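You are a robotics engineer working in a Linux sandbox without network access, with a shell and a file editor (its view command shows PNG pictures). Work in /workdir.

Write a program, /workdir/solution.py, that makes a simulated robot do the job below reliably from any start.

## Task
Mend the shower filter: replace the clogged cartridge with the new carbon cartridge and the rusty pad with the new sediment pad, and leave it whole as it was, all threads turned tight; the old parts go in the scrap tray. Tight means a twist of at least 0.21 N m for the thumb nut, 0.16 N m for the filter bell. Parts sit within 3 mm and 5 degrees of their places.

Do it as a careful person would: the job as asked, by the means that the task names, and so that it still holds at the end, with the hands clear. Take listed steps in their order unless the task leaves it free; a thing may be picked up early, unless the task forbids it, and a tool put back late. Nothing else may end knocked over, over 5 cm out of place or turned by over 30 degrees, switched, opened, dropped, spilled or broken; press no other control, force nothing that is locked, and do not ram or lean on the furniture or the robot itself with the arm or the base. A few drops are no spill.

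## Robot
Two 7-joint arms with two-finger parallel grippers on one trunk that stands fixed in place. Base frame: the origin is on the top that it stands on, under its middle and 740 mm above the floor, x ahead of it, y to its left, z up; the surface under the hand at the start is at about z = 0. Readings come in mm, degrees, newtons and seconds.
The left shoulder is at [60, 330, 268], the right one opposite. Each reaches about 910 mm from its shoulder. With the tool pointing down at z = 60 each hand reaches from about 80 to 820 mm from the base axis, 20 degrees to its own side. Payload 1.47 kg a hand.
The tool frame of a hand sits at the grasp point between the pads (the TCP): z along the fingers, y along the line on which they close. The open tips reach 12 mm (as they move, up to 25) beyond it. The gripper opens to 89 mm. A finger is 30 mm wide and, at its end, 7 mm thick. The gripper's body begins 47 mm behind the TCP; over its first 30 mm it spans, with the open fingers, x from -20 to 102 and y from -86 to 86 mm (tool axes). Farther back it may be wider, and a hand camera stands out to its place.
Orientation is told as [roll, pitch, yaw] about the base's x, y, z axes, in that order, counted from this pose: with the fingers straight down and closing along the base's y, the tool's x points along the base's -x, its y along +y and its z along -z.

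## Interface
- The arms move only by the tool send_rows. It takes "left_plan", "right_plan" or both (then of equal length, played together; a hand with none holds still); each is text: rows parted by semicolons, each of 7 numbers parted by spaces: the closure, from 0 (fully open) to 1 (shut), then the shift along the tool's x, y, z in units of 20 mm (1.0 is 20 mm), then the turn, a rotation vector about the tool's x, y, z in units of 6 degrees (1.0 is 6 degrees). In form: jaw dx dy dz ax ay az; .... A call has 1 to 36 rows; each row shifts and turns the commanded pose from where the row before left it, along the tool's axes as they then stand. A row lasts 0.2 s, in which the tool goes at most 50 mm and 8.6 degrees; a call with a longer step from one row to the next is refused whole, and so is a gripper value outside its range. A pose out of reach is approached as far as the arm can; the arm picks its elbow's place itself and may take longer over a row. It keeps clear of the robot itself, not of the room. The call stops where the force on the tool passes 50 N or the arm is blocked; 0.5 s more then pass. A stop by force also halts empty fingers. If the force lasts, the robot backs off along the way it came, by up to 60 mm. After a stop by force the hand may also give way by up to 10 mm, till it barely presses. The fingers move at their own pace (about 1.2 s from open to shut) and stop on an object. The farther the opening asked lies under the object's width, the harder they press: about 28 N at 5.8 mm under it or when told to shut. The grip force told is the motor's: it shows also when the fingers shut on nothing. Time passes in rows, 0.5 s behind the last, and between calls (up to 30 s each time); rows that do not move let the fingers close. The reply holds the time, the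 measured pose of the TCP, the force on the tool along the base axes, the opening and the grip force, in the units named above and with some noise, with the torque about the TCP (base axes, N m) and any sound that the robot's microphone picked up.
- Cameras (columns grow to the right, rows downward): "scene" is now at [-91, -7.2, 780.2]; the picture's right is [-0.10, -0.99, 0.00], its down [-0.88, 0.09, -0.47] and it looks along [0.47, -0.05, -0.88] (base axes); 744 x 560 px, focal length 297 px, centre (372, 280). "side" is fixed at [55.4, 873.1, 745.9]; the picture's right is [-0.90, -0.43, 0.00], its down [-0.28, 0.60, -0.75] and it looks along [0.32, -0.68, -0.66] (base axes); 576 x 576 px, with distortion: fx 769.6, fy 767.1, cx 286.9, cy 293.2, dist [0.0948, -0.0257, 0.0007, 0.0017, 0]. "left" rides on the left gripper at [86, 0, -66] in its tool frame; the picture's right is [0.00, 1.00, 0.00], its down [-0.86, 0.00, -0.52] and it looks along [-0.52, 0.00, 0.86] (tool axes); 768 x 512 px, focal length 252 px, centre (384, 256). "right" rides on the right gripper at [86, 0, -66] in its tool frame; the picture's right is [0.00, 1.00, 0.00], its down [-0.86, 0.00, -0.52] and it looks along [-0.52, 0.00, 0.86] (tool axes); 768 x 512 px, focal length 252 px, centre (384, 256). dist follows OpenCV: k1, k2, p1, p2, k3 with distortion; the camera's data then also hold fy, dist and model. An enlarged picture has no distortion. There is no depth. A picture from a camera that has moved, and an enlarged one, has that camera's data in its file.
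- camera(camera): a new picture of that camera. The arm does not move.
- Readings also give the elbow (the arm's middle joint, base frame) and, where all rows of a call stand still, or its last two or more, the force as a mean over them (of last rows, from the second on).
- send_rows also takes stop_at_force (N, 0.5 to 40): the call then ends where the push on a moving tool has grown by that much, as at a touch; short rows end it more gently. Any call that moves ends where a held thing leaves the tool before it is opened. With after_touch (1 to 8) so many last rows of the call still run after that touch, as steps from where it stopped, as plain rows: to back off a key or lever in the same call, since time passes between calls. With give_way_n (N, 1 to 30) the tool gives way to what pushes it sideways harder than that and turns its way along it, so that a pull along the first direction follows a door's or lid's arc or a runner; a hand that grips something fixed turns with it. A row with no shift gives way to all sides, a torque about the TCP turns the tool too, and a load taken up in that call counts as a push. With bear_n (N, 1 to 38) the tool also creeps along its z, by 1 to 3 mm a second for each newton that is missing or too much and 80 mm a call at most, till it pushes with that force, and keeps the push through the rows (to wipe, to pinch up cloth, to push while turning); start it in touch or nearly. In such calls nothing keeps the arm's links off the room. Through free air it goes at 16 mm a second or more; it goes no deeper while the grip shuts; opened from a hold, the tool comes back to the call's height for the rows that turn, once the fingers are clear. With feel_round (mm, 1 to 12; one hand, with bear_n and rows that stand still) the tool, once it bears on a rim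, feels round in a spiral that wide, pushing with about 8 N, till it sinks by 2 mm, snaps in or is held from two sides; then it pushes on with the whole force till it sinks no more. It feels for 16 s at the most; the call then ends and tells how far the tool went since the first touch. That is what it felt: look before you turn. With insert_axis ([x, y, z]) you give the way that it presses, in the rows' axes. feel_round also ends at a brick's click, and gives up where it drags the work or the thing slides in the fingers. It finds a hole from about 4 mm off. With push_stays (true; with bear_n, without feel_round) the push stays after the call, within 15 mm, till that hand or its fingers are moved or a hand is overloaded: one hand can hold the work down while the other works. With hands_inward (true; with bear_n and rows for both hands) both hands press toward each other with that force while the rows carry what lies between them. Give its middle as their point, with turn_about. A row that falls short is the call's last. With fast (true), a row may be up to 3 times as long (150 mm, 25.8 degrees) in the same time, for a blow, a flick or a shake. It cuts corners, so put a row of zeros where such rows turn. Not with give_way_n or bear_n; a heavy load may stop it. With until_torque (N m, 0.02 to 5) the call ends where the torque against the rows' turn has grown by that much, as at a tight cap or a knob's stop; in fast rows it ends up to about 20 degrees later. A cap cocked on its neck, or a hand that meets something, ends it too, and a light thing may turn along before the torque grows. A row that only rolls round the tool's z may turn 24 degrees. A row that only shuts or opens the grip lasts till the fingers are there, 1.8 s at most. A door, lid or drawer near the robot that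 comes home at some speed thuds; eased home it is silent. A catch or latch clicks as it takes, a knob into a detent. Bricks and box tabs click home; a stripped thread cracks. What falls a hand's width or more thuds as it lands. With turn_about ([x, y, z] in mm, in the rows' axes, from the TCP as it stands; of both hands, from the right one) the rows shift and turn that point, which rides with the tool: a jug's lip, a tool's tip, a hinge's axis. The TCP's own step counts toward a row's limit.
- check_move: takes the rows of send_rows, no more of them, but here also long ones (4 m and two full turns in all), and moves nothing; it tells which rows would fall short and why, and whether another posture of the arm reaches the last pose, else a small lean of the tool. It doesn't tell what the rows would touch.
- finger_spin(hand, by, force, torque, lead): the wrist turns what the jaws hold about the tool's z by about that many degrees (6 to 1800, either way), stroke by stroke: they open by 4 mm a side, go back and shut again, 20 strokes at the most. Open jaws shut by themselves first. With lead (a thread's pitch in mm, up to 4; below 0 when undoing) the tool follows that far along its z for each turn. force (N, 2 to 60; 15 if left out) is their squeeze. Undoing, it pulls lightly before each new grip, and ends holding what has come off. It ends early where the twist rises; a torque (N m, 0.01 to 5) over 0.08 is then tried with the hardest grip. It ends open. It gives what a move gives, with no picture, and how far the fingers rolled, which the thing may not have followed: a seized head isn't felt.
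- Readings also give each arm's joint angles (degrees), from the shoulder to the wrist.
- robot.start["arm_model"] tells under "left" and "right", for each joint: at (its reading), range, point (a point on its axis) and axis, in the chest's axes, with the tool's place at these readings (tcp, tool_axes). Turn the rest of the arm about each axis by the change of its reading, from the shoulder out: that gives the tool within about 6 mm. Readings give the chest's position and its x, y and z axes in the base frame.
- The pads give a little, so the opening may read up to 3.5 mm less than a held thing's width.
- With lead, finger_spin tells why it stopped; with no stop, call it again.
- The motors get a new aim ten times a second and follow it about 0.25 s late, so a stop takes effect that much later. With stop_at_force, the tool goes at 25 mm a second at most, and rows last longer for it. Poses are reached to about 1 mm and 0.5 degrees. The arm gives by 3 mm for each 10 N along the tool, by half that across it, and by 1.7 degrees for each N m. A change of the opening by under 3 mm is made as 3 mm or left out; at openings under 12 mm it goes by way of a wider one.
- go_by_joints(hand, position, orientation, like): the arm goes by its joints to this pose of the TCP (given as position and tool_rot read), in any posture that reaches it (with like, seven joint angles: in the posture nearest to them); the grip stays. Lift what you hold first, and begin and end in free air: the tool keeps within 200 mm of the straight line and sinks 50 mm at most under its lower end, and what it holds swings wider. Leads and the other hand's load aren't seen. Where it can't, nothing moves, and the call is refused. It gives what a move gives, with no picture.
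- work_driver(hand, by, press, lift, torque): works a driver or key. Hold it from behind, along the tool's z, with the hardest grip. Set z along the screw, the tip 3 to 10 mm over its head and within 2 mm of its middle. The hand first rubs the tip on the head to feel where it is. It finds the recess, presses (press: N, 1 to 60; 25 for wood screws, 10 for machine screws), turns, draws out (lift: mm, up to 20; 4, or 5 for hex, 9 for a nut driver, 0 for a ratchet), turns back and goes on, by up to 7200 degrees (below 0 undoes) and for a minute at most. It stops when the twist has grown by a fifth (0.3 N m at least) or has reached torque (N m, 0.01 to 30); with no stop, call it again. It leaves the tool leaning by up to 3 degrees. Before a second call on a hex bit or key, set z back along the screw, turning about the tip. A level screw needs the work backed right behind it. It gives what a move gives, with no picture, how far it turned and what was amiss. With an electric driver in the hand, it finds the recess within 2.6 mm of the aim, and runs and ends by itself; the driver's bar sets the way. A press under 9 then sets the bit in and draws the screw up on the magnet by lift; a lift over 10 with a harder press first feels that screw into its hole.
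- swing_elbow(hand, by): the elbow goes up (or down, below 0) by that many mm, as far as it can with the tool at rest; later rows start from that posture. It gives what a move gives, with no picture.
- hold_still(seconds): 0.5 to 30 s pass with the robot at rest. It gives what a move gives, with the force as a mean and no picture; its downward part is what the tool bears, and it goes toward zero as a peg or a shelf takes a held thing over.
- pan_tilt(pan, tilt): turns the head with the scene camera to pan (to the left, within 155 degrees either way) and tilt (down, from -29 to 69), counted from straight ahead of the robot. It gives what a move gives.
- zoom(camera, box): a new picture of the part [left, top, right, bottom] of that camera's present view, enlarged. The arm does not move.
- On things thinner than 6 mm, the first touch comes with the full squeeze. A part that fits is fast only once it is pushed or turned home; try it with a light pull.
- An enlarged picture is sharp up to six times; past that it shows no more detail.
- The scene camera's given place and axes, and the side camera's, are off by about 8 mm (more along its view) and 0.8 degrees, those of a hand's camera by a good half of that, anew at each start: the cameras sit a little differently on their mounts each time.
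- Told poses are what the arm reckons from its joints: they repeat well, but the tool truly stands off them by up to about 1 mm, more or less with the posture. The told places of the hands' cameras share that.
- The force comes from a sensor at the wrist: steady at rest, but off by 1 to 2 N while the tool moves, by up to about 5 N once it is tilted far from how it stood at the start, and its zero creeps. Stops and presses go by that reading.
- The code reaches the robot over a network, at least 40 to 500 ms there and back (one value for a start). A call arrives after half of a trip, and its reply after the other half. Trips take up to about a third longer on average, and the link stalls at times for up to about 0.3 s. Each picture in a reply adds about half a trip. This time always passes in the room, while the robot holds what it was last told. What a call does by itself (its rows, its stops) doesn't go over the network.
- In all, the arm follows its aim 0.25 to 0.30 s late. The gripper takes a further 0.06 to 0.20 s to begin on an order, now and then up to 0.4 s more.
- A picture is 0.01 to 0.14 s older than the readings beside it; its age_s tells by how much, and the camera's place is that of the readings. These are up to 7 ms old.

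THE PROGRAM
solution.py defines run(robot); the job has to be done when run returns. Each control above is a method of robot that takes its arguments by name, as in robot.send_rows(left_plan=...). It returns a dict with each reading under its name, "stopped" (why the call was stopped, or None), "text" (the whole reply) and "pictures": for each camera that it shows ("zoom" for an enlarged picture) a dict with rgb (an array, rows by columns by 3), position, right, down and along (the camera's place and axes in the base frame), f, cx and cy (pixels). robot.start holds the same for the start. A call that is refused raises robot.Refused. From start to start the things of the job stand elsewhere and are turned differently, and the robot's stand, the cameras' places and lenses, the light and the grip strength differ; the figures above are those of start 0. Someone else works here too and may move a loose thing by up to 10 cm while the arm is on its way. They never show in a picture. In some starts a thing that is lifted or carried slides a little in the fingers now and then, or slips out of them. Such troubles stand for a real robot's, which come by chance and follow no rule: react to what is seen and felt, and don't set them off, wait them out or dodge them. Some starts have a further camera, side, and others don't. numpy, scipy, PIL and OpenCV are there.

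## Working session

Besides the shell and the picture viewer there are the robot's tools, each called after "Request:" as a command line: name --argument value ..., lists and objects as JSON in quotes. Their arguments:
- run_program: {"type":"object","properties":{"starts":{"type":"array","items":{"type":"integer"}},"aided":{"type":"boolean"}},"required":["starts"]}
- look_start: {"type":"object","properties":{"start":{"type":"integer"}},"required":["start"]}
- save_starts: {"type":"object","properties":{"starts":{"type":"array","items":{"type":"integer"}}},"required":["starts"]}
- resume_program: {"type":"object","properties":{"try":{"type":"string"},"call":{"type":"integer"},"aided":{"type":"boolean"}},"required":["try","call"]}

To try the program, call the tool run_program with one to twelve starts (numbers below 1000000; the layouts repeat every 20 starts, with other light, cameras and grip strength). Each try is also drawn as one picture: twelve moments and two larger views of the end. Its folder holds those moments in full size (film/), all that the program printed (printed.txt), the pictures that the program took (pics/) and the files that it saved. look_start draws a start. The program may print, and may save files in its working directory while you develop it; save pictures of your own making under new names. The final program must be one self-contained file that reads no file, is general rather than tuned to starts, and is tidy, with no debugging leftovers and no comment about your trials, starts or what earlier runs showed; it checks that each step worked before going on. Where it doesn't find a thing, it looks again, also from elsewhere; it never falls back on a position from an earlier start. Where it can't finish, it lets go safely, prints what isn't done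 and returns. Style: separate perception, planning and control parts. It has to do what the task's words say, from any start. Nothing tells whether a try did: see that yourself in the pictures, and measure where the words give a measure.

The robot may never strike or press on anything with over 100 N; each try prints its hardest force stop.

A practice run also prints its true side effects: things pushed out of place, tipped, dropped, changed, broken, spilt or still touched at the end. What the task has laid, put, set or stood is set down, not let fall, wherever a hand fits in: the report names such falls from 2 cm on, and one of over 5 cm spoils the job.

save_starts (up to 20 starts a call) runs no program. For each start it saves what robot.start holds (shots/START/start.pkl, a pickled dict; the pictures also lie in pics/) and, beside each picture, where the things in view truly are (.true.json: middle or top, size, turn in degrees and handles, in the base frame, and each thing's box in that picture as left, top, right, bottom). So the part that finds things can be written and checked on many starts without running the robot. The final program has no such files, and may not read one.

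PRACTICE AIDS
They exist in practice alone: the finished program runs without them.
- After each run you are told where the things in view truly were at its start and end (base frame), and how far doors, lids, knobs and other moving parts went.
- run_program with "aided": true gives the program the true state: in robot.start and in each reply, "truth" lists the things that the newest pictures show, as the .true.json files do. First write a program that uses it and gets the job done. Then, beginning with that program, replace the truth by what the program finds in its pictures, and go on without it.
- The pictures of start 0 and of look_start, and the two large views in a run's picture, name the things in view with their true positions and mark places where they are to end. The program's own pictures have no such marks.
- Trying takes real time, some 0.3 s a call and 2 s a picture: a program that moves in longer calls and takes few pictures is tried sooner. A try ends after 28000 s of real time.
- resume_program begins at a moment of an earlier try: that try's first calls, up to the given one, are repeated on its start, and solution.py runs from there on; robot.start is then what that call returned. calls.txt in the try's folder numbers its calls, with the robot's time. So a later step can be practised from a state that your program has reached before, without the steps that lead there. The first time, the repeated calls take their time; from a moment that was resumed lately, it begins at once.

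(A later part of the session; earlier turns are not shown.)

Request:
run_program --starts '[143,146,150,155,156,157]' --aided true

```text
start 143: the program ran to its end; ended at 1381 s after 836 calls; force stops 0; side effects: none; picture: runs/030_start143/film.png
truly, at the start (base frame, mm): filter head middle [214.0, 71.0, 64.0], turned -71.0 degrees; new carbon cartridge middle [231.0, 350.0, 26.0], turned -110.0 degrees; mineral ring middle [214.0, 71.0, 96.0], turned -71.0 degrees; new sediment pad middle [311.0, 275.0, 14.0], turned -57.0 degrees; thumb nut middle [214.0, 71.0, 123.0], turned -71.0 degrees; filter bell middle [214.0, 71.0, 102.0], turned -71.0 degrees; clogged cartridge middle [214.0, 71.0, 67.0], turned -71.0 degrees; rusty pad middle [214.0, 71.0, 110.0], turned -71.0 degrees; scrap top [285.0, -95.0, 4.0], turned -90.0 degrees; shower filter leaflet middle [467.0, 351.0, 133.0], turned -91.0 degrees; spares board middle [290.0, 291.0, 4.0], turned -92.0 degrees; yellow t-shirt middle [470.0, 4.0, 28.0], its own corners (two of the hem, then the upper outer ends) [[407.0, 22.0, 2.0], [436.0, -65.0, 2.0], [466.0, -92.0, 1.0], [426.0, 86.0, 1.0]], the middle of its top edge [570.0, -17.0, 2.0], 20% lying open; scrap tray middle [285.0, -95.0, 15.0], turned -90.0 degrees; folded blue t-shirt middle [467.0, -325.0, 31.0], turned -89.0 degrees; folded blue t-shirt middle [477.0, -321.0, 10.0], turned -91.0 degrees
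truly, at the end (base frame, mm): filter head middle [213.0, 70.0, 64.0], turned -67.0 degrees; new carbon cartridge middle [234.0, 360.0, 26.0], turned -123.0 degrees; mineral ring middle [213.0, 70.0, 96.0], turned -67.0 degrees; new sediment pad middle [312.0, 275.0, 14.0], turned -58.0 degrees; thumb nut middle [213.0, 70.0, 123.0], turned -67.0 degrees; filter bell middle [247.0, -324.0, 66.0], turned 22.0 degrees; clogged cartridge middle [213.0, 70.0, 67.0], turned -67.0 degrees; rusty pad middle [213.0, 70.0, 110.0], turned -67.0 degrees; scrap top [286.0, -94.0, 4.0], turned -89.0 degrees; scrap tray middle [286.0, -94.0, 15.0], turned -89.0 degrees; yellow t-shirt middle [470.0, 4.0, 28.0], its own corners (two of the hem, then the upper outer ends) [[407.0, 22.0, 2.0], [436.0, -65.0, 2.0], [466.0, -92.0, 1.0], [426.0, 86.0, 1.0]], the middle of its top edge [570.0, -17.0, 2.0], 20% lying open
Trouble: the hand was stopped on its way.
Trouble: the fingers met something at the filter bell.
Trouble: the hand was stopped on its way.
Trouble: the arm fell short.
Trouble: the arm fell short.
Trouble: the hand was stopped on its way.
Trouble: the hand was stopped on its way.

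start 146: the program ran to its end; ended at 387 s after 269 calls; force stops 0; side effects: none; picture: runs/030_start146/film.png
truly, at the start (base frame, mm): filter head middle [227.0, 20.0, 64.0], turned -76.0 degrees; new carbon cartridge middle [285.0, 270.0, 29.0], turned -166.0 degrees; mineral ring middle [227.0, 20.0, 96.0], turned -76.0 degrees; new sediment pad middle [315.0, 184.0, 14.0], turned 147.0 degrees; thumb nut middle [227.0, 20.0, 123.0], turned -76.0 degrees; filter bell middle [227.0, 20.0, 102.0], turned -76.0 degrees; clogged cartridge middle [227.0, 20.0, 67.0], turned -76.0 degrees; rusty pad middle [227.0, 20.0, 110.0], turned -76.0 degrees; scrap top [280.0, -193.0, 4.0], turned -74.0 degrees; shower filter leaflet middle [484.0, 327.0, 133.0], turned -94.0 degrees; yellow t-shirt middle [470.0, -96.0, 28.0], its own corners (two of the hem, then the upper outer ends) [[407.0, -78.0, 2.0], [436.0, -165.0, 2.0], [466.0, -192.0, 1.0], [426.0, -14.0, 1.0]], the middle of its top edge [570.0, -117.0, 2.0], 20% lying open; spares board middle [295.0, 192.0, 4.0], turned -86.0 degrees; scrap tray middle [280.0, -193.0, 15.0], turned -74.0 degrees; folded blue t-shirt middle [467.0, -425.0, 31.0], turned -89.0 degrees
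truly, at the end (base frame, mm): filter head middle [227.0, 20.0, 64.0], turned -76.0 degrees; new carbon cartridge middle [285.0, 270.0, 29.0], turned -166.0 degrees; mineral ring middle [227.0, 20.0, 96.0], turned -76.0 degrees; new sediment pad middle [315.0, 184.0, 14.0], turned 147.0 degrees; thumb nut middle [227.0, 20.0, 123.0], turned -76.0 degrees; filter bell middle [436.0, 92.0, 33.0], turned -88.0 degrees; clogged cartridge middle [227.0, 20.0, 67.0], turned -76.0 degrees; rusty pad middle [227.0, 20.0, 110.0], turned -76.0 degrees; scrap top [280.0, -193.0, 4.0], turned -74.0 degrees; scrap tray middle [280.0, -193.0, 15.0], turned -74.0 degrees; spares board middle [295.0, 192.0, 4.0], turned -86.0 degrees
Trouble: the left arm cannot bring the filter bell aside.
Trouble: the right arm cannot bring the filter bell aside.
Trouble: the left arm cannot bring the filter bell aside.
Trouble: the right arm cannot bring the filter bell aside.
Trouble: the left arm cannot bring the filter bell aside.
Trouble: the right arm cannot bring the filter bell aside.
Trouble: the left arm cannot bring the filter bell aside.

start 150: the program ran to its end; ended at 541 s after 342 calls; force stops 0; side effects: none; picture: runs/030_start150/film.png
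truly, at the start (base frame, mm): filter head middle [165.0, -15.0, 64.0], turned -65.0 degrees; new carbon cartridge middle [252.0, 279.0, 29.0], turned -113.0 degrees; mineral ring middle [165.0, -15.0, 96.0], turned -65.0 degrees; new sediment pad middle [299.0, 184.0, 13.0], turned 112.0 degrees; thumb nut middle [165.0, -15.0, 123.0], turned -65.0 degrees; filter bell middle [165.0, -15.0, 102.0], turned -65.0 degrees; clogged cartridge middle [165.0, -15.0, 67.0], turned -65.0 degrees; rusty pad middle [165.0, -15.0, 110.0], turned -65.0 degrees; scrap top [239.0, -189.0, 4.0], turned -86.0 degrees; yellow t-shirt middle [420.0, -96.0, 28.0], its own corners (two of the hem, then the upper outer ends) [[357.0, -78.0, 2.0], [386.0, -165.0, 2.0], [416.0, -192.0, 1.0], [376.0, -14.0, 1.0]], the middle of its top edge [520.0, -117.0, 2.0], 20% lying open; scrap tray middle [239.0, -189.0, 15.0], turned -86.0 degrees; folded blue t-shirt middle [417.0, -425.0, 31.0], turned -89.0 degrees; folded blue t-shirt middle [427.0, -420.0, 10.0], turned -91.0 degrees; spares board middle [248.0, 196.0, 4.0], turned -86.0 degrees; shower filter leaflet middle [446.0, 330.0, 133.0], turned -89.0 degrees
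truly, at the end (base frame, mm): filter head middle [165.0, -14.0, 64.0], turned -66.0 degrees; new carbon cartridge middle [252.0, 279.0, 29.0], turned -113.0 degrees; mineral ring middle [165.0, -14.0, 96.0], turned -66.0 degrees; new sediment pad middle [299.0, 184.0, 13.0], turned 112.0 degrees; thumb nut middle [165.0, -14.0, 123.0], turned -66.0 degrees; filter bell middle [37.0, 118.0, 33.0], turned -167.0 degrees; clogged cartridge middle [165.0, -14.0, 67.0], turned -66.0 degrees; rusty pad middle [165.0, -14.0, 110.0], turned -66.0 degrees; scrap top [242.0, -207.0, 4.0], turned -88.0 degrees; spares board middle [248.0, 196.0, 4.0], turned -86.0 degrees; scrap tray middle [242.0, -207.0, 15.0], turned -88.0 degrees; yellow t-shirt middle [420.0, -96.0, 27.0], its own corners (two of the hem, then the upper outer ends) [[357.0, -78.0, 2.0], [386.0, -165.0, 2.0], [416.0, -192.0, 1.0], [377.0, -14.0, 1.0]], the middle of its top edge [520.0, -117.0, 2.0], 20% lying open
Trouble: the filter bell is not where it was expected.
Trouble: the filter bell is not where it was expected.
Trouble: the filter bell is not where it was expected.
Trouble: the filter bell is not where it was expected.
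Trouble: the filter bell is not where it was expected.
Trouble: the filter bell is not where it was expected.
Trouble: the filter bell is not where it was expected.

start 155: the program ran to its end; ended at 1081 s after 601 calls; force stops 0; side effects: sf bell on the floor; picture: runs/030_start155/film.png
truly, at the start (base frame, mm): filter head middle [178.0, -25.0, 64.0], turned -101.0 degrees; new carbon cartridge middle [263.0, 129.0, 29.0], turned -102.0 degrees; mineral ring middle [178.0, -25.0, 96.0], turned -101.0 degrees; new sediment pad middle [347.0, 93.0, 12.0], turned 82.0 degrees; thumb nut middle [178.0, -25.0, 123.0], turned -101.0 degrees; filter bell middle [178.0, -25.0, 102.0], turned -101.0 degrees; clogged cartridge middle [178.0, -25.0, 67.0], turned -101.0 degrees; rusty pad middle [178.0, -25.0, 110.0], turned -101.0 degrees; scrap top [284.0, -193.0, 4.0], turned -85.0 degrees; shower filter leaflet middle [497.0, 274.0, 133.0], turned -87.0 degrees; spares board middle [292.0, 158.0, 4.0], turned -88.0 degrees; yellow t-shirt middle [470.0, -146.0, 28.0], its own corners (two of the hem, then the upper outer ends) [[407.0, -128.0, 2.0], [436.0, -215.0, 2.0], [466.0, -242.0, 1.0], [426.0, -64.0, 1.0]], the middle of its top edge [570.0, -167.0, 2.0], 20% lying open; scrap tray middle [284.0, -193.0, 15.0], turned -85.0 degrees; folded blue t-shirt middle [467.0, -475.0, 31.0], turned -89.0 degrees; folded blue t-shirt middle [477.0, -470.0, 10.0], turned -91.0 degrees
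truly, at the end (base frame, mm): filter head middle [177.0, -24.0, 64.0], turned -102.0 degrees; new carbon cartridge middle [263.0, 129.0, 29.0], turned -102.0 degrees; mineral ring middle [177.0, -24.0, 96.0], turned -102.0 degrees; new sediment pad middle [347.0, 93.0, 12.0], turned 82.0 degrees; thumb nut middle [177.0, -24.0, 123.0], turned -102.0 degrees; filter bell middle [-337.0, 791.0, -707.0], turned 10.0 degrees; clogged cartridge middle [177.0, -24.0, 67.0], turned -102.0 degrees; rusty pad middle [177.0, -24.0, 110.0], turned -102.0 degrees; scrap top [284.0, -193.0, 4.0], turned -85.0 degrees; shower filter leaflet middle [497.0, 274.0, 133.0], turned -87.0 degrees; spares board middle [292.0, 158.0, 4.0], turned -88.0 degrees
Trouble: the filter bell is not in sight.
Trouble: the filter bell is not in sight.
Trouble: the filter bell is not in sight.
Trouble: the filter bell is not in sight.
Trouble: the filter bell is not in sight.
Trouble: the filter bell is not in sight.
Trouble: the filter bell is not in sight.

start 156: the program ran to its end; ended at 1079 s after 720 calls; force stops 0; side effects: none; picture: runs/030_start156/film.png
truly, at the start (base frame, mm): filter head middle [229.0, 85.0, 64.0], turned -68.0 degrees; new carbon cartridge middle [229.0, 335.0, 26.0], turned -51.0 degrees; mineral ring middle [229.0, 85.0, 96.0], turned -68.0 degrees; new sediment pad middle [270.0, 219.0, 14.0], turned -143.0 degrees; thumb nut middle [229.0, 85.0, 123.0], turned -68.0 degrees; filter bell middle [229.0, 85.0, 102.0], turned -68.0 degrees; clogged cartridge middle [229.0, 85.0, 67.0], turned -68.0 degrees; rusty pad middle [229.0, 85.0, 110.0], turned -68.0 degrees; scrap top [280.0, -88.0, 4.0], turned -91.0 degrees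; shower filter leaflet middle [490.0, 404.0, 133.0], turned -96.0 degrees; scrap tray middle [280.0, -88.0, 15.0], turned -91.0 degrees; yellow t-shirt middle [470.0, 4.0, 28.0], its own corners (two of the hem, then the upper outer ends) [[407.0, 22.0, 2.0], [436.0, -65.0, 2.0], [466.0, -92.0, 1.0], [426.0, 86.0, 1.0]], the middle of its top edge [570.0, -17.0, 2.0], 20% lying open; spares board middle [281.0, 294.0, 4.0], turned -101.0 degrees
truly, at the end (base frame, mm): filter head middle [230.0, 86.0, 64.0], turned -71.0 degrees; new carbon cartridge middle [228.0, 335.0, 26.0], turned -51.0 degrees; mineral ring middle [230.0, 86.0, 96.0], turned -71.0 degrees; new sediment pad middle [265.0, 220.0, 14.0], turned -144.0 degrees; thumb nut middle [230.0, 86.0, 123.0], turned -71.0 degrees; filter bell middle [260.0, -280.0, 66.0], turned 90.0 degrees; clogged cartridge middle [230.0, 86.0, 67.0], turned -71.0 degrees; rusty pad middle [230.0, 86.0, 110.0], turned -71.0 degrees; scrap top [277.0, -89.0, 4.0], turned -92.0 degrees; scrap tray middle [277.0, -89.0, 15.0], turned -92.0 degrees; folded blue t-shirt middle [478.0, -320.0, 10.0], turned -91.0 degrees; folded blue t-shirt middle [484.0, -322.0, 31.0], turned -81.0 degrees; cosmetics board middle [435.0, -265.0, -153.0], turned -90.0 degrees; yellow t-shirt middle [470.0, 11.0, 24.0], its own corners (two of the hem, then the upper outer ends) [[408.0, 31.0, 2.0], [441.0, -62.0, 2.0], [470.0, -88.0, 1.0], [427.0, 89.0, 1.0]], the middle of its top edge [572.0, -16.0, 2.0], 20% lying open; panel board middle [435.0, 18.0, -155.0], turned -90.0 degrees
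Trouble: the left arm cannot bring the filter bell aside.
Trouble: the hand was stopped on its way.
Trouble: the hand was stopped on its way.
Trouble: the hand was stopped on its way.
Trouble: the hand was stopped on its way.

start 157: the program ran to its end; ended at 1146 s after 618 calls; force stops 0; side effects: none; picture: runs/030_start157/film.png
truly, at the start (base frame, mm): filter head middle [178.0, 7.0, 64.0], turned -116.0 degrees; new carbon cartridge middle [181.0, 260.0, 26.0], turned 81.0 degrees; mineral ring middle [178.0, 7.0, 96.0], turned -116.0 degrees; new sediment pad middle [207.0, 130.0, 14.0], turned 27.0 degrees; filter bell middle [178.0, 7.0, 102.0], turned -116.0 degrees; clogged cartridge middle [178.0, 7.0, 67.0], turned -116.0 degrees; rusty pad middle [178.0, 7.0, 110.0], turned -116.0 degrees; scrap top [241.0, -181.0, 4.0], turned -95.0 degrees; shower filter leaflet middle [450.0, 308.0, 133.0], turned -88.0 degrees; yellow t-shirt middle [420.0, -96.0, 28.0], its own corners (two of the hem, then the upper outer ends) [[357.0, -78.0, 2.0], [386.0, -165.0, 2.0], [416.0, -192.0, 1.0], [376.0, -14.0, 1.0]], the middle of its top edge [520.0, -117.0, 2.0], 20% lying open; folded blue t-shirt middle [417.0, -425.0, 31.0], turned -89.0 degrees; spares board middle [240.0, 195.0, 4.0], turned -90.0 degrees; scrap tray middle [241.0, -181.0, 15.0], turned -95.0 degrees; folded blue t-shirt middle [427.0, -420.0, 10.0], turned -91.0 degrees; iron heat dial middle [770.0, -125.0, 218.0], turned to 0.0 degrees (shut 0.0, open 270.0); iron middle [770.0, -140.0, 215.0], turned 90.0 degrees
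truly, at the end (base frame, mm): filter head middle [178.0, 7.0, 64.0], turned -116.0 degrees; new carbon cartridge middle [181.0, 260.0, 26.0], turned 81.0 degrees; mineral ring middle [178.0, 7.0, 96.0], turned -116.0 degrees; new sediment pad middle [198.0, 132.0, 14.0], turned 27.0 degrees; thumb nut middle [178.0, 7.0, 123.0], turned -116.0 degrees; filter bell middle [169.0, 96.0, 44.0], turned 59.0 degrees; clogged cartridge middle [178.0, 7.0, 67.0], turned -116.0 degrees; rusty pad middle [178.0, 7.0, 110.0], turned -116.0 degrees; scrap top [241.0, -181.0, 4.0], turned -95.0 degrees; shower filter leaflet middle [450.0, 308.0, 133.0], turned -88.0 degrees; spares board middle [240.0, 195.0, 4.0], turned -90.0 degrees
truly, parts that move: iron heat dial turns from 0 (shut) to 270 (open) degrees: 0 at the start, 0 to 0 on the way, 0 at the end
Trouble: the filter bell is not in sight.
Trouble: the filter bell is not in sight.
Trouble: the filter bell is not in sight.
Trouble: the filter bell is not in sight.
Trouble: the filter bell is not in sight.
Trouble: the filter bell is not in sight.
Trouble: the filter bell is not in sight.
```

```bash
cd /workdir && for d in runs/030_*; do echo $d; grep "^FALL\|^PRINT\|Error" $d/log.txt | sed 's/^FALL//; s/PRINT Trouble//; s/\.0//g' | tr '\n' ';' | sed 's/; \([0-9]\) from/\n\1 from/g'; echo; done
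```

```text
runs/030_start143
 0 from [220,-260,64] to [214, -412, 33] tilt 91 yaw -125 seen True call 164;  lean 90 left;  lean 62 left;  stood;: the hand was stopped on its way.
1 from [311,90,63] to [277, 20, 49] tilt 76 yaw 133 seen True call 354;: the fingers met something at the filter bell.;  lean 90 left;  lean 45 left;  stood;: the hand was stopped on its way.
2 from [291,160,64] to [144, 235, 33] tilt 91 yaw -12 seen True call 513;  lean 90 left;: the arm fell short.;: the arm fell short.;  lean 62 right;  stood;: the hand was stopped on its way.
3 from [170,211,64] to [180, 302, 33] tilt 91 yaw -3 seen True call 703;  lean 90 right;  lean 45 right;  stood;: the hand was stopped on its way.
4 from [259,-321,62] to [247, -324, 66] tilt 0 yaw 22 seen True call 836;
runs/030_start146
 0 from [339,-42,63] to [436, 92, 33] tilt 91 yaw -88 seen True call 153;: the left arm cannot bring the filter bell aside.;: the right arm cannot bring the filter bell aside.;: the left arm cannot bring the filter bell aside.;: the right arm cannot bring the filter bell aside.;: the left arm cannot bring the filter bell aside.;: the right arm cannot bring the filter bell aside.;: the left arm cannot bring the filter bell aside.; END the left arm cannot bring the filter bell aside;
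runs/030_start150
 0 from [260,60,62] to [260, -10, 33] tilt 91 yaw 137 seen True call 150;  lean 90 left;  lean 45 left;  stood;: the filter bell is not where it was expected.;: the filter bell is not where it was expected.;: the filter bell is not where it was expected.;: the filter bell is not where it was expected.;: the filter bell is not where it was expected.;: the filter bell is not where it was expected.;: the filter bell is not where it was expected.; END the filter bell is not where it was expected;
runs/030_start155
 0 from [300,311,64] to [-337, 791, -707] tilt 91 yaw 10 seen False call 206;: the filter bell is not in sight.;: the filter bell is not in sight.;: the filter bell is not in sight.;: the filter bell is not in sight.;: the filter bell is not in sight.;: the filter bell is not in sight.;: the filter bell is not in sight.; END the filter bell is not in sight;
runs/030_start156
 0 from [230,-262,64] to [159, -474, 33] tilt 91 yaw 12 seen True call 152;: the left arm cannot bring the filter bell aside.;  lean 62 right;  stood;: the hand was stopped on its way.
1 from [410,-160,64] to [382, -49, 34] tilt 90 yaw 169 seen True call 290;  lean 90 right;  lean 45 right;  stood;: the hand was stopped on its way.
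2 from [251,-270,63] to [272, -426, 33] tilt 91 yaw -65 seen True call 410;  lean 45 right;  stood;: the hand was stopped on its way.
3 from [331,129,64] to [346, 217, 33] tilt 91 yaw -25 seen True call 492;  lean 90 right;  lean 45 right;  stood;: the hand was stopped on its way.
4 from [169,209,64] to [90, 217, 33] tilt 91 yaw 87 seen True call 623;  lean 90 right;  lean 45 right;  stood;
runs/030_start157
 0 from [321,59,64] to [169, 96, 44] tilt 111 yaw 59 seen False call 199;: the filter bell is not in sight.;: the filter bell is not in sight.;: the filter bell is not in sight.;: the filter bell is not in sight.;: the filter bell is not in sight.;: the filter bell is not in sight.;: the filter bell is not in sight.; END the filter bell is not in sight;
```

```bash
cd /workdir
for s in 143 156; do n=$(grep -n "stopped on its way" runs/030_start$s/log.txt | head -1 | cut -d: -f1); sed -n "$((n-9)),$((n))p" runs/030_start$s/log.txt | cut -c1-250; echo; done;  n=$(grep -n "FALL  stood" runs/030_start150/log.txt | head -1 | cut -d: -f1); sed -n "$((n-12)),$((n+26))p" runs/030_start150/log.txt | cut -c1-200
```

```text
244 stand/deliver/set_down/lower/feel_to t=388.5 l p=[256.9,-276.0,81.9] r=[0.2,-62.3,-145.0] F=[0.3,-0.7,-0.4] Tz=-0.1 j7=66 w=64.8/28 STOP stopped in row 5 (left hand): the force on the tool changed by as much as was asked; the commanded pose now l
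245 stand/deliver/release/open t=390.0 l p=[256.9,-276.0,81.9] r=[0.3,-62.3,-145.0] F=[0.2,-1.0,-1.1] Tz=-0.1 j7=66 w=79.9/0  
246 stand/deliver/release/move t=391.0 l p=[257.2,-275.3,126.6] r=[0.2,-62.2,-144.9] F=[0.7,-0.8,-1.6] Tz=-0.12 j7=69 w=79.9/0  
247 stand/deliver/release t=392.1 l p=[257.1,-275.4,126.9] r=[0.2,-62.3,-145.0] F=[0.8,-1.2,-1.0] Tz=-0.18 j7=69 w=79.9/0  
248 zoom stand/deliver/release/look_at/measure/zoom
   PART filter bell ok sup 0.71 foot [250.8,-280.6,0.4] freez 0.8 freetilt 0.5 tilt 0.0 col [-0.03,0.04,-0.24] err [-1.2,-0.6,-0.1] Ttilt 0 Tyaw -179.0 0.4s
FALL  stood
251 fetch/open t=395.8 l p=[257.7,-275.2,128.8] r=[0.4,-62.4,-145.1] F=[0.7,0.4,2.5] Tz=-0.14 j7=69 w=58.8/23  
252 fetch/travel/move t=397.2 l p=[257.5,-275.4,197.1] r=[0.3,-62.2,-145.0] F=[0.5,-0.7,-1.1] Tz=-0.1 j7=74 w=50.0/0 STOP stopped in row 2 (left hand): the held thing left the tool; the commanded pose is now the measured one 
PRINT Trouble: the hand was stopped on its way.

229 stand/deliver/set_down/lower/feel_to t=331.5 r p=[258.3,-286.4,83.7] r=[0.0,61.9,-104.9] F=[1.4,-0.7,1.3] Tz=0.15 j7=-92 w=63.7/28 STOP stopped in row 6 (right hand): the force on the tool changed by as much as was asked; the commanded pose now l
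230 stand/deliver/release/open t=332.8 r p=[258.2,-286.4,83.6] r=[0.1,61.9,-104.9] F=[1.3,-0.7,0.5] Tz=0.14 j7=-92 w=80.0/0  
231 stand/deliver/release/move t=333.7 r p=[257.9,-285.8,128.4] r=[0.1,61.7,-104.9] F=[1.2,-0.8,0.2] Tz=0.13 j7=-88 w=80.0/0  
232 stand/deliver/release t=334.6 r p=[258.1,-286.2,128.3] r=[0.1,61.9,-104.9] F=[1.3,-0.7,0.3] Tz=0.13 j7=-88 w=80.0/0  
233 zoom stand/deliver/release/look_at/measure/zoom
   PART filter bell ok sup 0.87 foot [259.4,-280.5,-0.6] freez -0.6 freetilt 0.3 tilt 0.0 col [-0.08,0.14,-0.01] err [0.4,0.5,-1.1] Ttilt 0 Tyaw -106.0 0.5s
FALL  stood
236 fetch/open t=338.1 r p=[257.8,-286.3,129.9] r=[0.0,62.2,-105.0] F=[0.6,-1.0,5.3] Tz=0.13 j7=-88 w=57.0/24  
237 fetch/travel/move t=339.1 r p=[257.5,-286.3,190.6] r=[0.2,61.6,-105.0] F=[1.3,-0.6,0.4] Tz=0.13 j7=-78 w=47.7/0 STOP stopped in row 2 (right hand): the held thing left the tool; the commanded pose is now the measured one 
PRINT Trouble: the hand was stopped on its way.

200 stand/deliver/carry/travel/settle t=292.9 l p=[162.4,166.7,315.1] r=[-0.4,-44.6,120.1] F=[0.2,0.0,-1.3] Tz=0.0 j7=11 w=64.4/28  
201 zoom stand/deliver/carry/look_at_load/zoom
   PART filter bell ok sup 0.66 foot [159.2,172.7,232.3] freez 232.3 freetilt 0.3 tilt 0.2 col [-0.08,0.08,-0.2] err [-1.1,1.7,-0.2] Ttilt 0 Tyaw 11.0 0.5s
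202 stand/deliver/set_down/move t=294.6 l p=[163.5,163.8,315.0] r=[0.3,-44.9,119.6] F=[0.0,0.2,-1.0] Tz=-0.01 j7=10 w=64.4/28  
203 stand/deliver/set_down/lower/feel_to t=302.4 l p=[163.2,164.0,136.7] r=[0.2,-44.9,119.6] F=[0.3,0.2,-1.0] Tz=0.03 j7=2 w=64.4/28  
204 stand/deliver/set_down/lower/feel_to t=305.1 l p=[163.1,163.8,86.9] r=[0.2,-44.9,119.6] F=[0.0,0.4,-1.0] Tz=0.01 j7=-2 w=64.4/28  
205 stand/deliver/set_down/lower/feel_to t=306.9 l p=[164.3,163.3,82.8] r=[-0.3,-44.6,120.0] F=[0.4,0.0,0.3] Tz=0.04 j7=-2 w=64.4/28 STOP stopped in row 6 (left hand): the force on the tool changed by
206 stand/deliver/release/open t=308.2 l p=[163.3,163.4,82.6] r=[-0.3,-44.6,120.0] F=[0.3,0.1,0.1] Tz=0.02 j7=-2 w=80.1/0  
207 stand/deliver/release/move t=309.1 l p=[163.2,163.2,127.7] r=[-0.3,-44.4,120.0] F=[0.3,0.3,-0.3] Tz=0.02 j7=2 w=80.1/0  
208 stand/deliver/release t=309.9 l p=[163.3,163.2,127.5] r=[-0.3,-44.6,120.0] F=[0.1,0.3,0.1] Tz=0.0 j7=2 w=80.1/0  
209 zoom stand/deliver/release/look_at/measure/zoom
   PART filter bell ok sup 0.63 foot [160.9,168.9,-0.0] freez -0.1 freetilt 0.1 tilt 0.0 col [-0.08,0.12,0.2] err [-1.1,0.9,-0.5] Ttilt 0 Tyaw 11.0 0.4s
FALL  stood
212 fetch/open t=312.6 l p=[163.5,163.1,127.7] r=[-0.3,-44.6,120.0] F=[1.0,0.2,0.9] Tz=0.01 j7=2 w=64.0/28  
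213 fetch/travel/move t=313.7 l p=[163.0,163.9,184.9] r=[-0.3,-44.6,119.9] F=[0.4,0.2,-1.2] Tz=0.02 j7=5 w=64.0/28  
214 fetch/travel/move t=315.9 l p=[161.5,168.2,185.2] r=[0.0,-0.3,125.1] F=[0.0,0.1,-1.1] Tz=-0.01 j7=22 w=64.0/28  
215 fetch/travel/settle t=317.0 l p=[161.6,168.3,184.9] r=[-0.1,0.3,124.6] F=[-0.2,0.1,-0.8] Tz=-0.01 j7=22 w=64.0/28  
216 fetch/travel/settle t=318.1 l p=[160.4,169.6,185.0] r=[0.3,-0.1,125.2] F=[0.0,-0.1,-1.1] Tz=-0.01 j7=22 w=64.0/28  
217 fetch/travel/settle t=319.2 l p=[161.3,168.6,184.9] r=[-0.1,0.1,124.7] F=[-0.1,0.0,-1.0] Tz=-0.01 j7=22 w=64.0/28  
218 zoom fetch/look_at/measure/zoom
   PART filter bell NONE sup 0.32 foot [192.9,195.7,3.7] freez 3.7 freetilt 16.5 tilt 16.5 col [-0.11,0.08,0.01] err [-3.3,44.8,-70.5] Ttilt 45 Tyaw 21.0 0.4s
   TOPPLED filter bell NONE sup 0.37 mid [147.4,194.0,55.3] axis [-0.54,-0.76,0.37] err [-37.6,58.0,-81.7] Ttilt 45 Tyaw 21.0
PRINT Trouble: the filter bell is not where it was expected.
219 recover/survey/open t=323.2 l p=[161.3,168.6,184.8] r=[-0.1,0.1,124.7] F=[0.0,0.0,-0.1] Tz=-0.01 j7=22 w=88.9/0  
221 recover/survey/visit/travel/move t=327.2 l p=[219.4,-0.6,399.0] r=[0.1,0.2,0.0] F=[-0.2,-0.1,0.5] Tz=-0.01 j7=-88 w=88.9/0  
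222 recover/survey/visit/travel/settle t=328.3 l p=[220.2,0.4,400.0] r=[0.1,0.1,0.1] F=[-0.1,0.0,0.0] Tz=-0.01 j7=-88 w=88.9/0  
223 recover/survey/look t=329.2 l p=[220.2,0.3,400.0] r=[0.1,0.1,0.1] F=[-0.2,0.0,-0.1] Tz=-0.01 j7=-88 w=88.9/0  
224 camera recover/survey/look
225 zoom recover/survey/search_head/zoom
   FINDHEAD ok sup 0.82 p [164.3,-14.3,1.1] yaw 114.3 err [-0.7,-0.3,1.1] Ttilt 0 Tyaw -66.0 0.4s
   TRAY ok sup 1.00 p [240.3,-206.7,-0.0] yaw 92.4 err [-1.7,0.3,-0.0] Ttilt 0 Tyaw -88.0
226 zoom recover/survey/search_part/measure/zoom
   PART new carbon cartridge ok sup 0.96 foot [250.7,278.0,7.7] freez 7.6 freetilt 0.1 tilt 0.0 col [-0.51,0.56,-0.15] err [-1.3,-1.0,-0.3] Ttilt 0 Tyaw -113.0 0.4s
227 zoom recover/survey/search_part/measure/zoom
   PART new sediment pad ok sup 1.00 foot [295.7,182.5,7.2] freez 7.2 freetilt 16.3 tilt 16.3 col [-0.09,0.13,0.49] err [-1.6,-1.4,-0.1] Ttilt 16 Tyaw 112.0 0.4s
228 zoom recover/survey/search_part/measure/zoom
   PART filter bell NONE sup 0.09 foot [151.1,153.4,2.4] freez 2.4 freetilt 13.6 tilt 13.6 col [-0.01,-0.02,0.21] err [121.4,49.1,33.1] Ttilt 90 Tyaw -167.0 0.8s
   TOPPLED filter bell NONE sup 0.24 mid [155.9,166.3,39.1] axis [0.99,0.07,0.08] err [118.9,48.3,6.1] Ttilt 90 Tyaw -167.0
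229 zoom recover/survey/search_part/measure/zoom
```

```bash
cd /workdir && wc -l src/*.py && cat src/f_job.py
```

```text
  124 src/a_geometry.py
  177 src/b_things.py
  388 src/c_perception.py
  394 src/d_planning.py
  205 src/e_control.py
  435 src/f_job.py
 1723 total
# =============================================================================
# The job
# =============================================================================


class Job:
    """One arm works while the other is parked; they swap where reach calls for it."""

    TRIES = 7

    def __init__(self, robot):
        self.arm, self.idle = Arm(robot, "left"), Arm(robot, "right")
        self.scene = Scene()
        self.tightened = set()
        self.to_do = list(STEPS)

    def run(self):
        try:
            self.persist(self.begin)
            while self.to_do:
                self.persist(lambda: self.bring(*self.to_do[0]))
                self.to_do.pop(0)
            self.survey()
            self.to_do = [step for step in dict(STEPS).items() if not self.is_done(*step)]
        except Mishap as mishap:
            print(f"Giving up: {mishap}.")
        finally:
            self.let_go()
        for part, goal in self.to_do:
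            print(f"Not done: the {part.name} is to go {goal}.")
        if not self.to_do:
            print("The filter is mended and the old parts are in the scrap tray.")

    def persist(self, step):
        """Do a step; after a mishap get clear, look round and do it again."""
        mishap = None
        for _ in range(self.TRIES):
            try:
                if mishap:
                    self.recover(mishap)
                return step()
            except Mishap as another:
                mishap = another
                print(f"Trouble: {mishap}.")
        raise mishap

    def is_done(self, part, goal):
        if goal == ON_FILTER:
            return part in self.scene.stack and (not part.pitch or part in self.tightened)
        pose = self.scene.loose.get(part)
        if pose is None or self.scene.on_stem(pose):
            return False
        return goal == ASIDE or self.scene.in_tray(part, pose)

    def bring(self, part, goal):
        """Take the part to its goal, by way of a new grip where it needs one."""
        for _ in range(4):
            if not self.is_done(part, goal):
                if not self.arm.load:
                    self.fetch(part, goal)
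                self.deliver(goal)
        if not self.is_done(part, goal):
            raise Mishap(f"the {part.name} did not end {goal}")

    # ---- arms

    def begin(self):
        for arm in (self.arm, self.idle):
            arm.rise(420)
        try:
            self.idle.go_by_joints(Arm.PARKED)
        except Mishap:
            self.arm.go_by_joints(Arm.PARKED)
            self.idle.go_by_joints(Arm.PARKED)
        self.arm.go_by_joints(Arm.READY)
        self.survey()

    def swap_arms(self):
        if self.arm.load:
            self.deliver(ASIDE)
        self.arm.rise(400)
        self.arm.go_by_joints(Arm.READY)
        self.arm.go_by_joints(Arm.PARKED)
        self.arm, self.idle = self.idle, self.arm
        self.arm.go_by_joints(Arm.READY)

    def get_clear(self):
        """Let go of what is lost or sits on a thread, and lift the hand."""
        arm, scene, part = self.arm, self.scene, self.arm.load
        if part and not arm.is_holding():
            scene.put(part, None)
            scene.last_slip = arm.load_pose
            arm.open(FULL_OPENING / 2)
        elif part and part.pitch and scene.on_stem(arm.load_pose):
            if arm.load_pose.p[2] < part.seat + part.thread + 1.5:
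                scene.put(part, arm.load_pose)
                arm.open(part.width + PLAY)
        arm.rise(safe_height(scene, arm.pose, arm.load), force=12)

    def recover(self, mishap):
        self.get_clear()
        if isinstance(mishap, OutOfReach):
            self.swap_arms()
        if self.scene.head:
            self.survey()

    def let_go(self):
        """Leave the hand empty and clear of everything."""
        arm = self.arm
        with contextlib.suppress(Mishap):
            self.get_clear()
            if arm.load:
                self.deliver(ASIDE)
        with contextlib.suppress(Mishap):
            if arm.load:
                arm.feel_to(arm.pose.at_height(0))
                arm.open(arm.opening + PLAY)
        with contextlib.suppress(Mishap):
            arm.rise(350)

    def way_to(self, end):
        return way_over(self.scene, self.arm.hand, self.arm.pose, end, self.arm.load)

    def gets_to(self, tool):
        return self.arm.can_follow(self.way_to(stand_off(tool)) + [stand_off(tool), tool])

    def choose_placing(self, part, now, hold, stop):
        """The best tool pose that the arm gets to for leaving the part, or None."""
        tools = placings(self.scene, self.arm.hand, now, part, hold, stop)
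        return next(filter(self.gets_to, tools[:40]), None)

    def choose_grip(self, part, pose, goal):
        """The best grip that the arm gets to, and with which it gets to the part's next stop."""
        useless = []
        for tool in grips(self.scene, self.arm.hand, self.arm.pose, part, pose)[:80]:
            hold = tool.inverse() @ pose
            if all(angle(hold.axis, other.axis) > 3 for other in useless) and self.gets_to(tool):
                if self.choose_placing(part, tool, hold, next_stop(part, hold, goal)):
                    return tool
                useless.append(hold)
        raise OutOfReach(f"the {self.arm.hand} arm cannot bring the {part.name} {goal}")

    def travel(self, end):
        arm = self.arm
        for corner in self.way_to(end):
            arm.move(corner)
        if arm.pose.p[2] > end.p[2] + 3 and arm.feel_to(end, stride=20, force=5):
            raise Mishap("something is in the hand's way")
        arm.settle(end)

    def visit(self, poses):
        """Go to each of these poses that the arm gets to."""
        for pose in poses:
            if self.arm.can_follow(self.way_to(pose)):
                self.travel(pose)
                yield pose

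    # ---- looking

    def survey(self):
        """Find all things anew, from further viewpoints while one is missing."""
        arm, scene = self.arm, self.scene
        if not arm.load:
            arm.open(FULL_OPENING)
        if arm.mount is None:
            self.calibrate()
        searches = [self.search_head, self.search_tray]
        searches += [functools.partial(self.search_part, part) for part in scene.loose]
        views = []
        for _ in self.visit(viewpoints(arm.hand)):
            views.append(arm.look())
            searches = [search for search in searches if not search(views[-1])]
            if not searches:
                break
        if searches and scene.bare is None:
            raise Mishap("the tray or a new part is not in sight")
        if not searches and not arm.load:
            self.map_room(views[0])

    def map_room(self, view):
        """Note where there is room to work and to leave things."""
        scene = self.scene
        known = [scene.board] if scene.board else list(filter(None, scene.loose.values()))
        scene.board = find_board(view, np.mean([pose.p for pose in known or [scene.head]], 0))
        scene.leaflet = find_leaflet(view) or scene.leaflet
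        scene.bare, scene.clutter = map_table(view, scene.in_view())

    def calibrate(self):
        """Measure how the camera sits on the hand, by looking at the filter from all round."""
        arm, scene = self.arm, self.scene
        if not any(self.search_head(arm.look()) for _ in self.visit(viewpoints(arm.hand))):
            raise Mishap("the filter is not in sight")
        ends = scene.head([[0, 0, 0], [0, 0, scene.clear_level() - 20]])
        views = [arm.zoom(ends, 75) for _ in self.visit(calibration_poses(arm.hand, scene.head))]
        if len(views) < 4:
            raise OutOfReach(f"the {arm.hand} arm cannot get round the filter")
        arm.mount = calibrate(views, filter_shape(scene.stack), scene.head)
        if arm.mount is None:
            raise Mishap("the pictures of the filter do not agree")

    def search_head(self, view):
        scene = self.scene
        guesses = [(scene.head, 21)] if scene.head else []
        if BELL in scene.stack:
            guesses += [(pose.at_height(0), 21) for pose in sightings(view, BELL, BELL.seat)]
        guesses += [(scene.head, 111)] if scene.head else []
        for guess, span in guesses:
            head = find_head(self.arm.zoom(guess.p, span + 85), guess.p, span)
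            if head:
                scene.head = head
                return True
        return False

    def search_tray(self, view):
        tray = find_tray(view)
        self.scene.tray = tray or self.scene.tray
        return bool(tray)

    def search_part(self, part, view):
        for guess in whereabouts(view, self.scene, part):
            pose = view.shows(guess.p) and self.measure(part, guess)
            if pose:
                self.scene.put(part, pose)
                return True
        return False

    def measure(self, part, guess):
        """A part's pose near the guess, from an enlarged picture, or None."""
        view = self.arm.zoom(guess([[0, 0, 0], [0, 0, part.height]]), part.radius + 22)
        level = upright(*part.middle(guess)[:2], guess.p[2], guess.yaw)
        pose = (measure_part(view, part, [guess] + tipped(part, level, 14, 8), 16)
                or find_toppled(view, part, guess))
        if pose is None or not self.scene.may_rest(part, pose):
            return None
        return grounded(view, part, pose) if part.lowest(pose) < 0 else pose

    def look_at(self, part, guess):
        pose = self.measure(part, guess)
        self.scene.put(part, pose or guess)
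        if pose is None:
            raise Mishap(f"the {part.name} is not where it was expected")
        return pose

    def look_at_load(self):
        """Measure how the part sits in the fingers; False if it cannot be made out."""
        arm, part, guess = self.arm, self.arm.load, self.arm.load_pose
        view = arm.zoom(guess([[0, 0, -8], [0, 0, part.height]]), part.radius + 12)
        guesses = slipped(part, guess, arm.pose.R[:, 1])
        pose = measure_part(view, part, guesses, 12, guess.axis, least_tilt=3)
        if pose:
            arm.hold = arm.pose.inverse() @ pose
        return bool(pose)

    def look_at_goal(self, goal):
        """Measure the filter or the tray anew; True if it is much where it was thought."""
        arm, scene = self.arm, self.scene
        if goal == ASIDE:
            return True
        if goal == IN_TRAY:
            old, new = scene.tray, measure_tray(arm.zoom(scene.tray.p, 120), scene.tray)
            scene.tray = new or old
        else:
            view = arm.zoom(scene.head([[0, 0, 0], [0, 0, STEM_TOP]]), 60)
            old, new = scene.head, measure_head(view, scene.stack, scene.head)
            scene.head = new or old
        if new is None:
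            raise Mishap(f"the place {goal} is not where it was")
        return flat_distance(old.p, new.p) < 6

    # ---- taking and leaving

    def fetch(self, part, goal):
        """Take the part from wherever it is and lift it clear."""
        arm, scene = self.arm, self.scene
        pose = scene.pose_of(part)
        if pose is None:
            raise Mishap(f"the {part.name} is not in sight")
        tool = self.choose_grip(part, pose, goal)
        for _ in range(3):
            arm.open(grip_width(part, pose) + PLAY)
            self.travel(stand_off(tool))
            pose = self.look_at(part, pose)
            tool = self.choose_grip(part, pose, goal)
            if are_close(arm.pose, stand_off(tool), 12, 20):
                break
        else:
            raise Mishap(f"the {part.name} cannot be made out")
        arm.settle(stand_off(tool))
        if arm.feel_to(tool):
            raise Mishap(f"the fingers met something at the {part.name}")
        arm.settle(tool)
        if part.pitch and scene.on_stem(pose):
            self.unscrew(part, tool, pose)
        else:
            arm.grip(part, pose)
        scene.remove(part)
        arm.rise(safe_height(scene, tool, part), force=8 if scene.on_stem(pose) else None)

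    def deliver(self, goal):
        """Leave the load at its goal, or aside if it sits badly in the fingers."""
        stop, place = self.carry(goal)
        if stop == ON_FILTER:
            self.fit()
        else:
            self.set_down(place)
        self.release()

    def carry(self, goal):
        """Bring the load over its next stop; give that stop and the load's place there."""
        arm, scene, part = self.arm, self.scene, self.arm.load
        for _ in range(5):
            hold = arm.hold
            stop = next_stop(part, hold, goal)
            tool = self.choose_placing(part, arm.pose, hold, stop)
            if tool is None:
                raise OutOfReach(f"the {arm.hand} arm cannot reach a place {stop}")
            self.travel(hover(scene, tool, part, stop))
            if not self.look_at_goal(stop):
                continue
            if not self.look_at_load() and stop == ON_FILTER:
                goal = ASIDE
            if next_stop(part, arm.hold, goal) == stop and are_close(hold, arm.hold, 25, 6):
                return stop, tool @ hold
        raise Mishap(f"the {part.name} or its place keeps shifting")

    def lower(self, place, slack):
        """Let the load down till it touches; True if it got within the slack of the place.

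        An early touch may come of its having slid in the fingers, so that is looked into.
        """
        arm = self.arm
        tool = placing_at(place, arm.pose, arm.hold)
        if not arm.feel_to(tool.raised(6)):
            arm.feel_to(tool.raised(-5), stride=1.5, force=3)
        if arm.load_pose.p[2] > place.p[2] + slack and not self.look_at_load():
            slack += arm.load.height - arm.load.tips
        return arm.load_pose.p[2] <= place.p[2] + slack

    def set_down(self, place):
        arm = self.arm
        arm.move(placing_at(place, arm.pose, arm.hold).at_height(arm.pose.p[2]))
        if not self.lower(place, slack=6):
            raise Mishap(f"something is under the {arm.load.name}")

    def fit(self):
        """Slide the load onto the stem, and screw it on if it has a thread."""
        arm, part = self.arm, self.arm.load
        place = Pose(self.scene.head(UP * STEM_TOP)).at_height(part.seat + part.thread)
        tool = placing_at(place, arm.pose, arm.hold)
        arm.rise(safe_height(self.scene, tool, part))
        arm.move(tool.at_height(arm.pose.p[2]))
        if part.pitch:
            start, span = self.stroke(part, tool, +1)
            arm.roll_to(start.at_height(arm.pose.p[2]))
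        foot = STEM_TOP + 8
        for _ in range(4):
            entry = placing_at(place.at_height(foot), arm.pose, arm.hold)
            arm.move(entry)
            arm.settle(entry)
            if self.lower(place, slack=3):
                break
            foot = arm.load_pose.p[2] + 5
        else:
            raise Mishap(f"the {part.name} catches on its way down")
        if part.pitch:
            self.screw_on(part, span)

    def release(self):
        """Open, draw back and see where the part has come to stand."""
        arm, part, pose = self.arm, self.arm.load, self.arm.load_pose
        self.scene.put(part, pose)
        arm.open(arm.width + PLAY)
        arm.move(stand_off(arm.pose))
        arm.send([Pose()])
        self.look_at(part, pose)

    # ---- threads

    def stroke(self, part, tool, way):
        """Where the longest roll through this pose begins, and how many degrees it has."""
        arm, limits = self.arm, {}
        for side in (-1, 1):
            tools = rolls_with_room(self.scene, arm.hand, tool, part, side)
            reached = arm.reaches(tools)
            limits[side] = 10 * max(reached - 1 - (reached < len(tools)), 0)
        if sum(limits.values()) < 110:
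            raise OutOfReach(f"the {arm.hand} arm cannot turn the {part.name}")
        return rolled(tool, -way * limits[-way]), sum(limits.values())

    def unscrew(self, part, tool, pose):
        """Undo the part stroke by stroke, and end holding it."""
        arm = self.arm
        self.tightened.discard(part)
        start, span = self.stroke(part, tool, -1)
        lead = part.pitch * span / 360
        for number in range(math.ceil(part.thread / lead) + 4):
            risen = min(number * lead, part.seat + part.thread - pose.p[2])
            arm.roll_to(start.raised(risen))
            arm.grip(part, pose.raised(risen))
            loosening = 0 if number else 40
            if loosening:
                if pose.p[2] > part.seat + 2 and arm.pulls_free():
                    return
                arm.press_and_roll(-loosening)
            arm.roll(loosening - span, part.pitch)
            if arm.pulls_free():
                return
            arm.open(part.width + PLAY)
        raise Mishap(f"the {part.name} does not come off")

    def screw_on(self, part, span):
        """Catch the thread, run the part down and tighten it; end holding it."""
        arm, seat = self.arm, self.scene.seat_of(part)
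        start = tool_down(seat.p + UP * (part.tips + tip_reach(part.width)), azimuth(arm.pose))
        arm.roll(span, step=16, bear_n=4, until_torque=0.1,
                 turn_about=[*map(float, arm.hold.p[:2]), 0.0])
        if arm.pulls_free():
            raise Mishap(f"the {part.name} did not catch its thread")
        height, run = part.thread, span - 45
        for _ in range(math.ceil(360 * part.thread / part.pitch / run) + 3):
            turned = roll_of(arm.hand, start) - roll_of(arm.hand, arm.pose)
            height = max(height - part.pitch * turned / 360, 0)
            arm.open(part.width + PLAY)
            arm.roll_to(start.raised(height))
            zero = arm.torque
            arm.grip(part, seat.raised(height))
            step = 10 if height > 0.6 * part.thread else 4
            if arm.roll(run, part.pitch, step, until_torque=0.1) and arm.tighten(part.tight, zero):
                self.tightened.add(part)
                return
        raise Mishap(f"the {part.name} does not get tight")


def run(robot):
    Job(robot).run()
```

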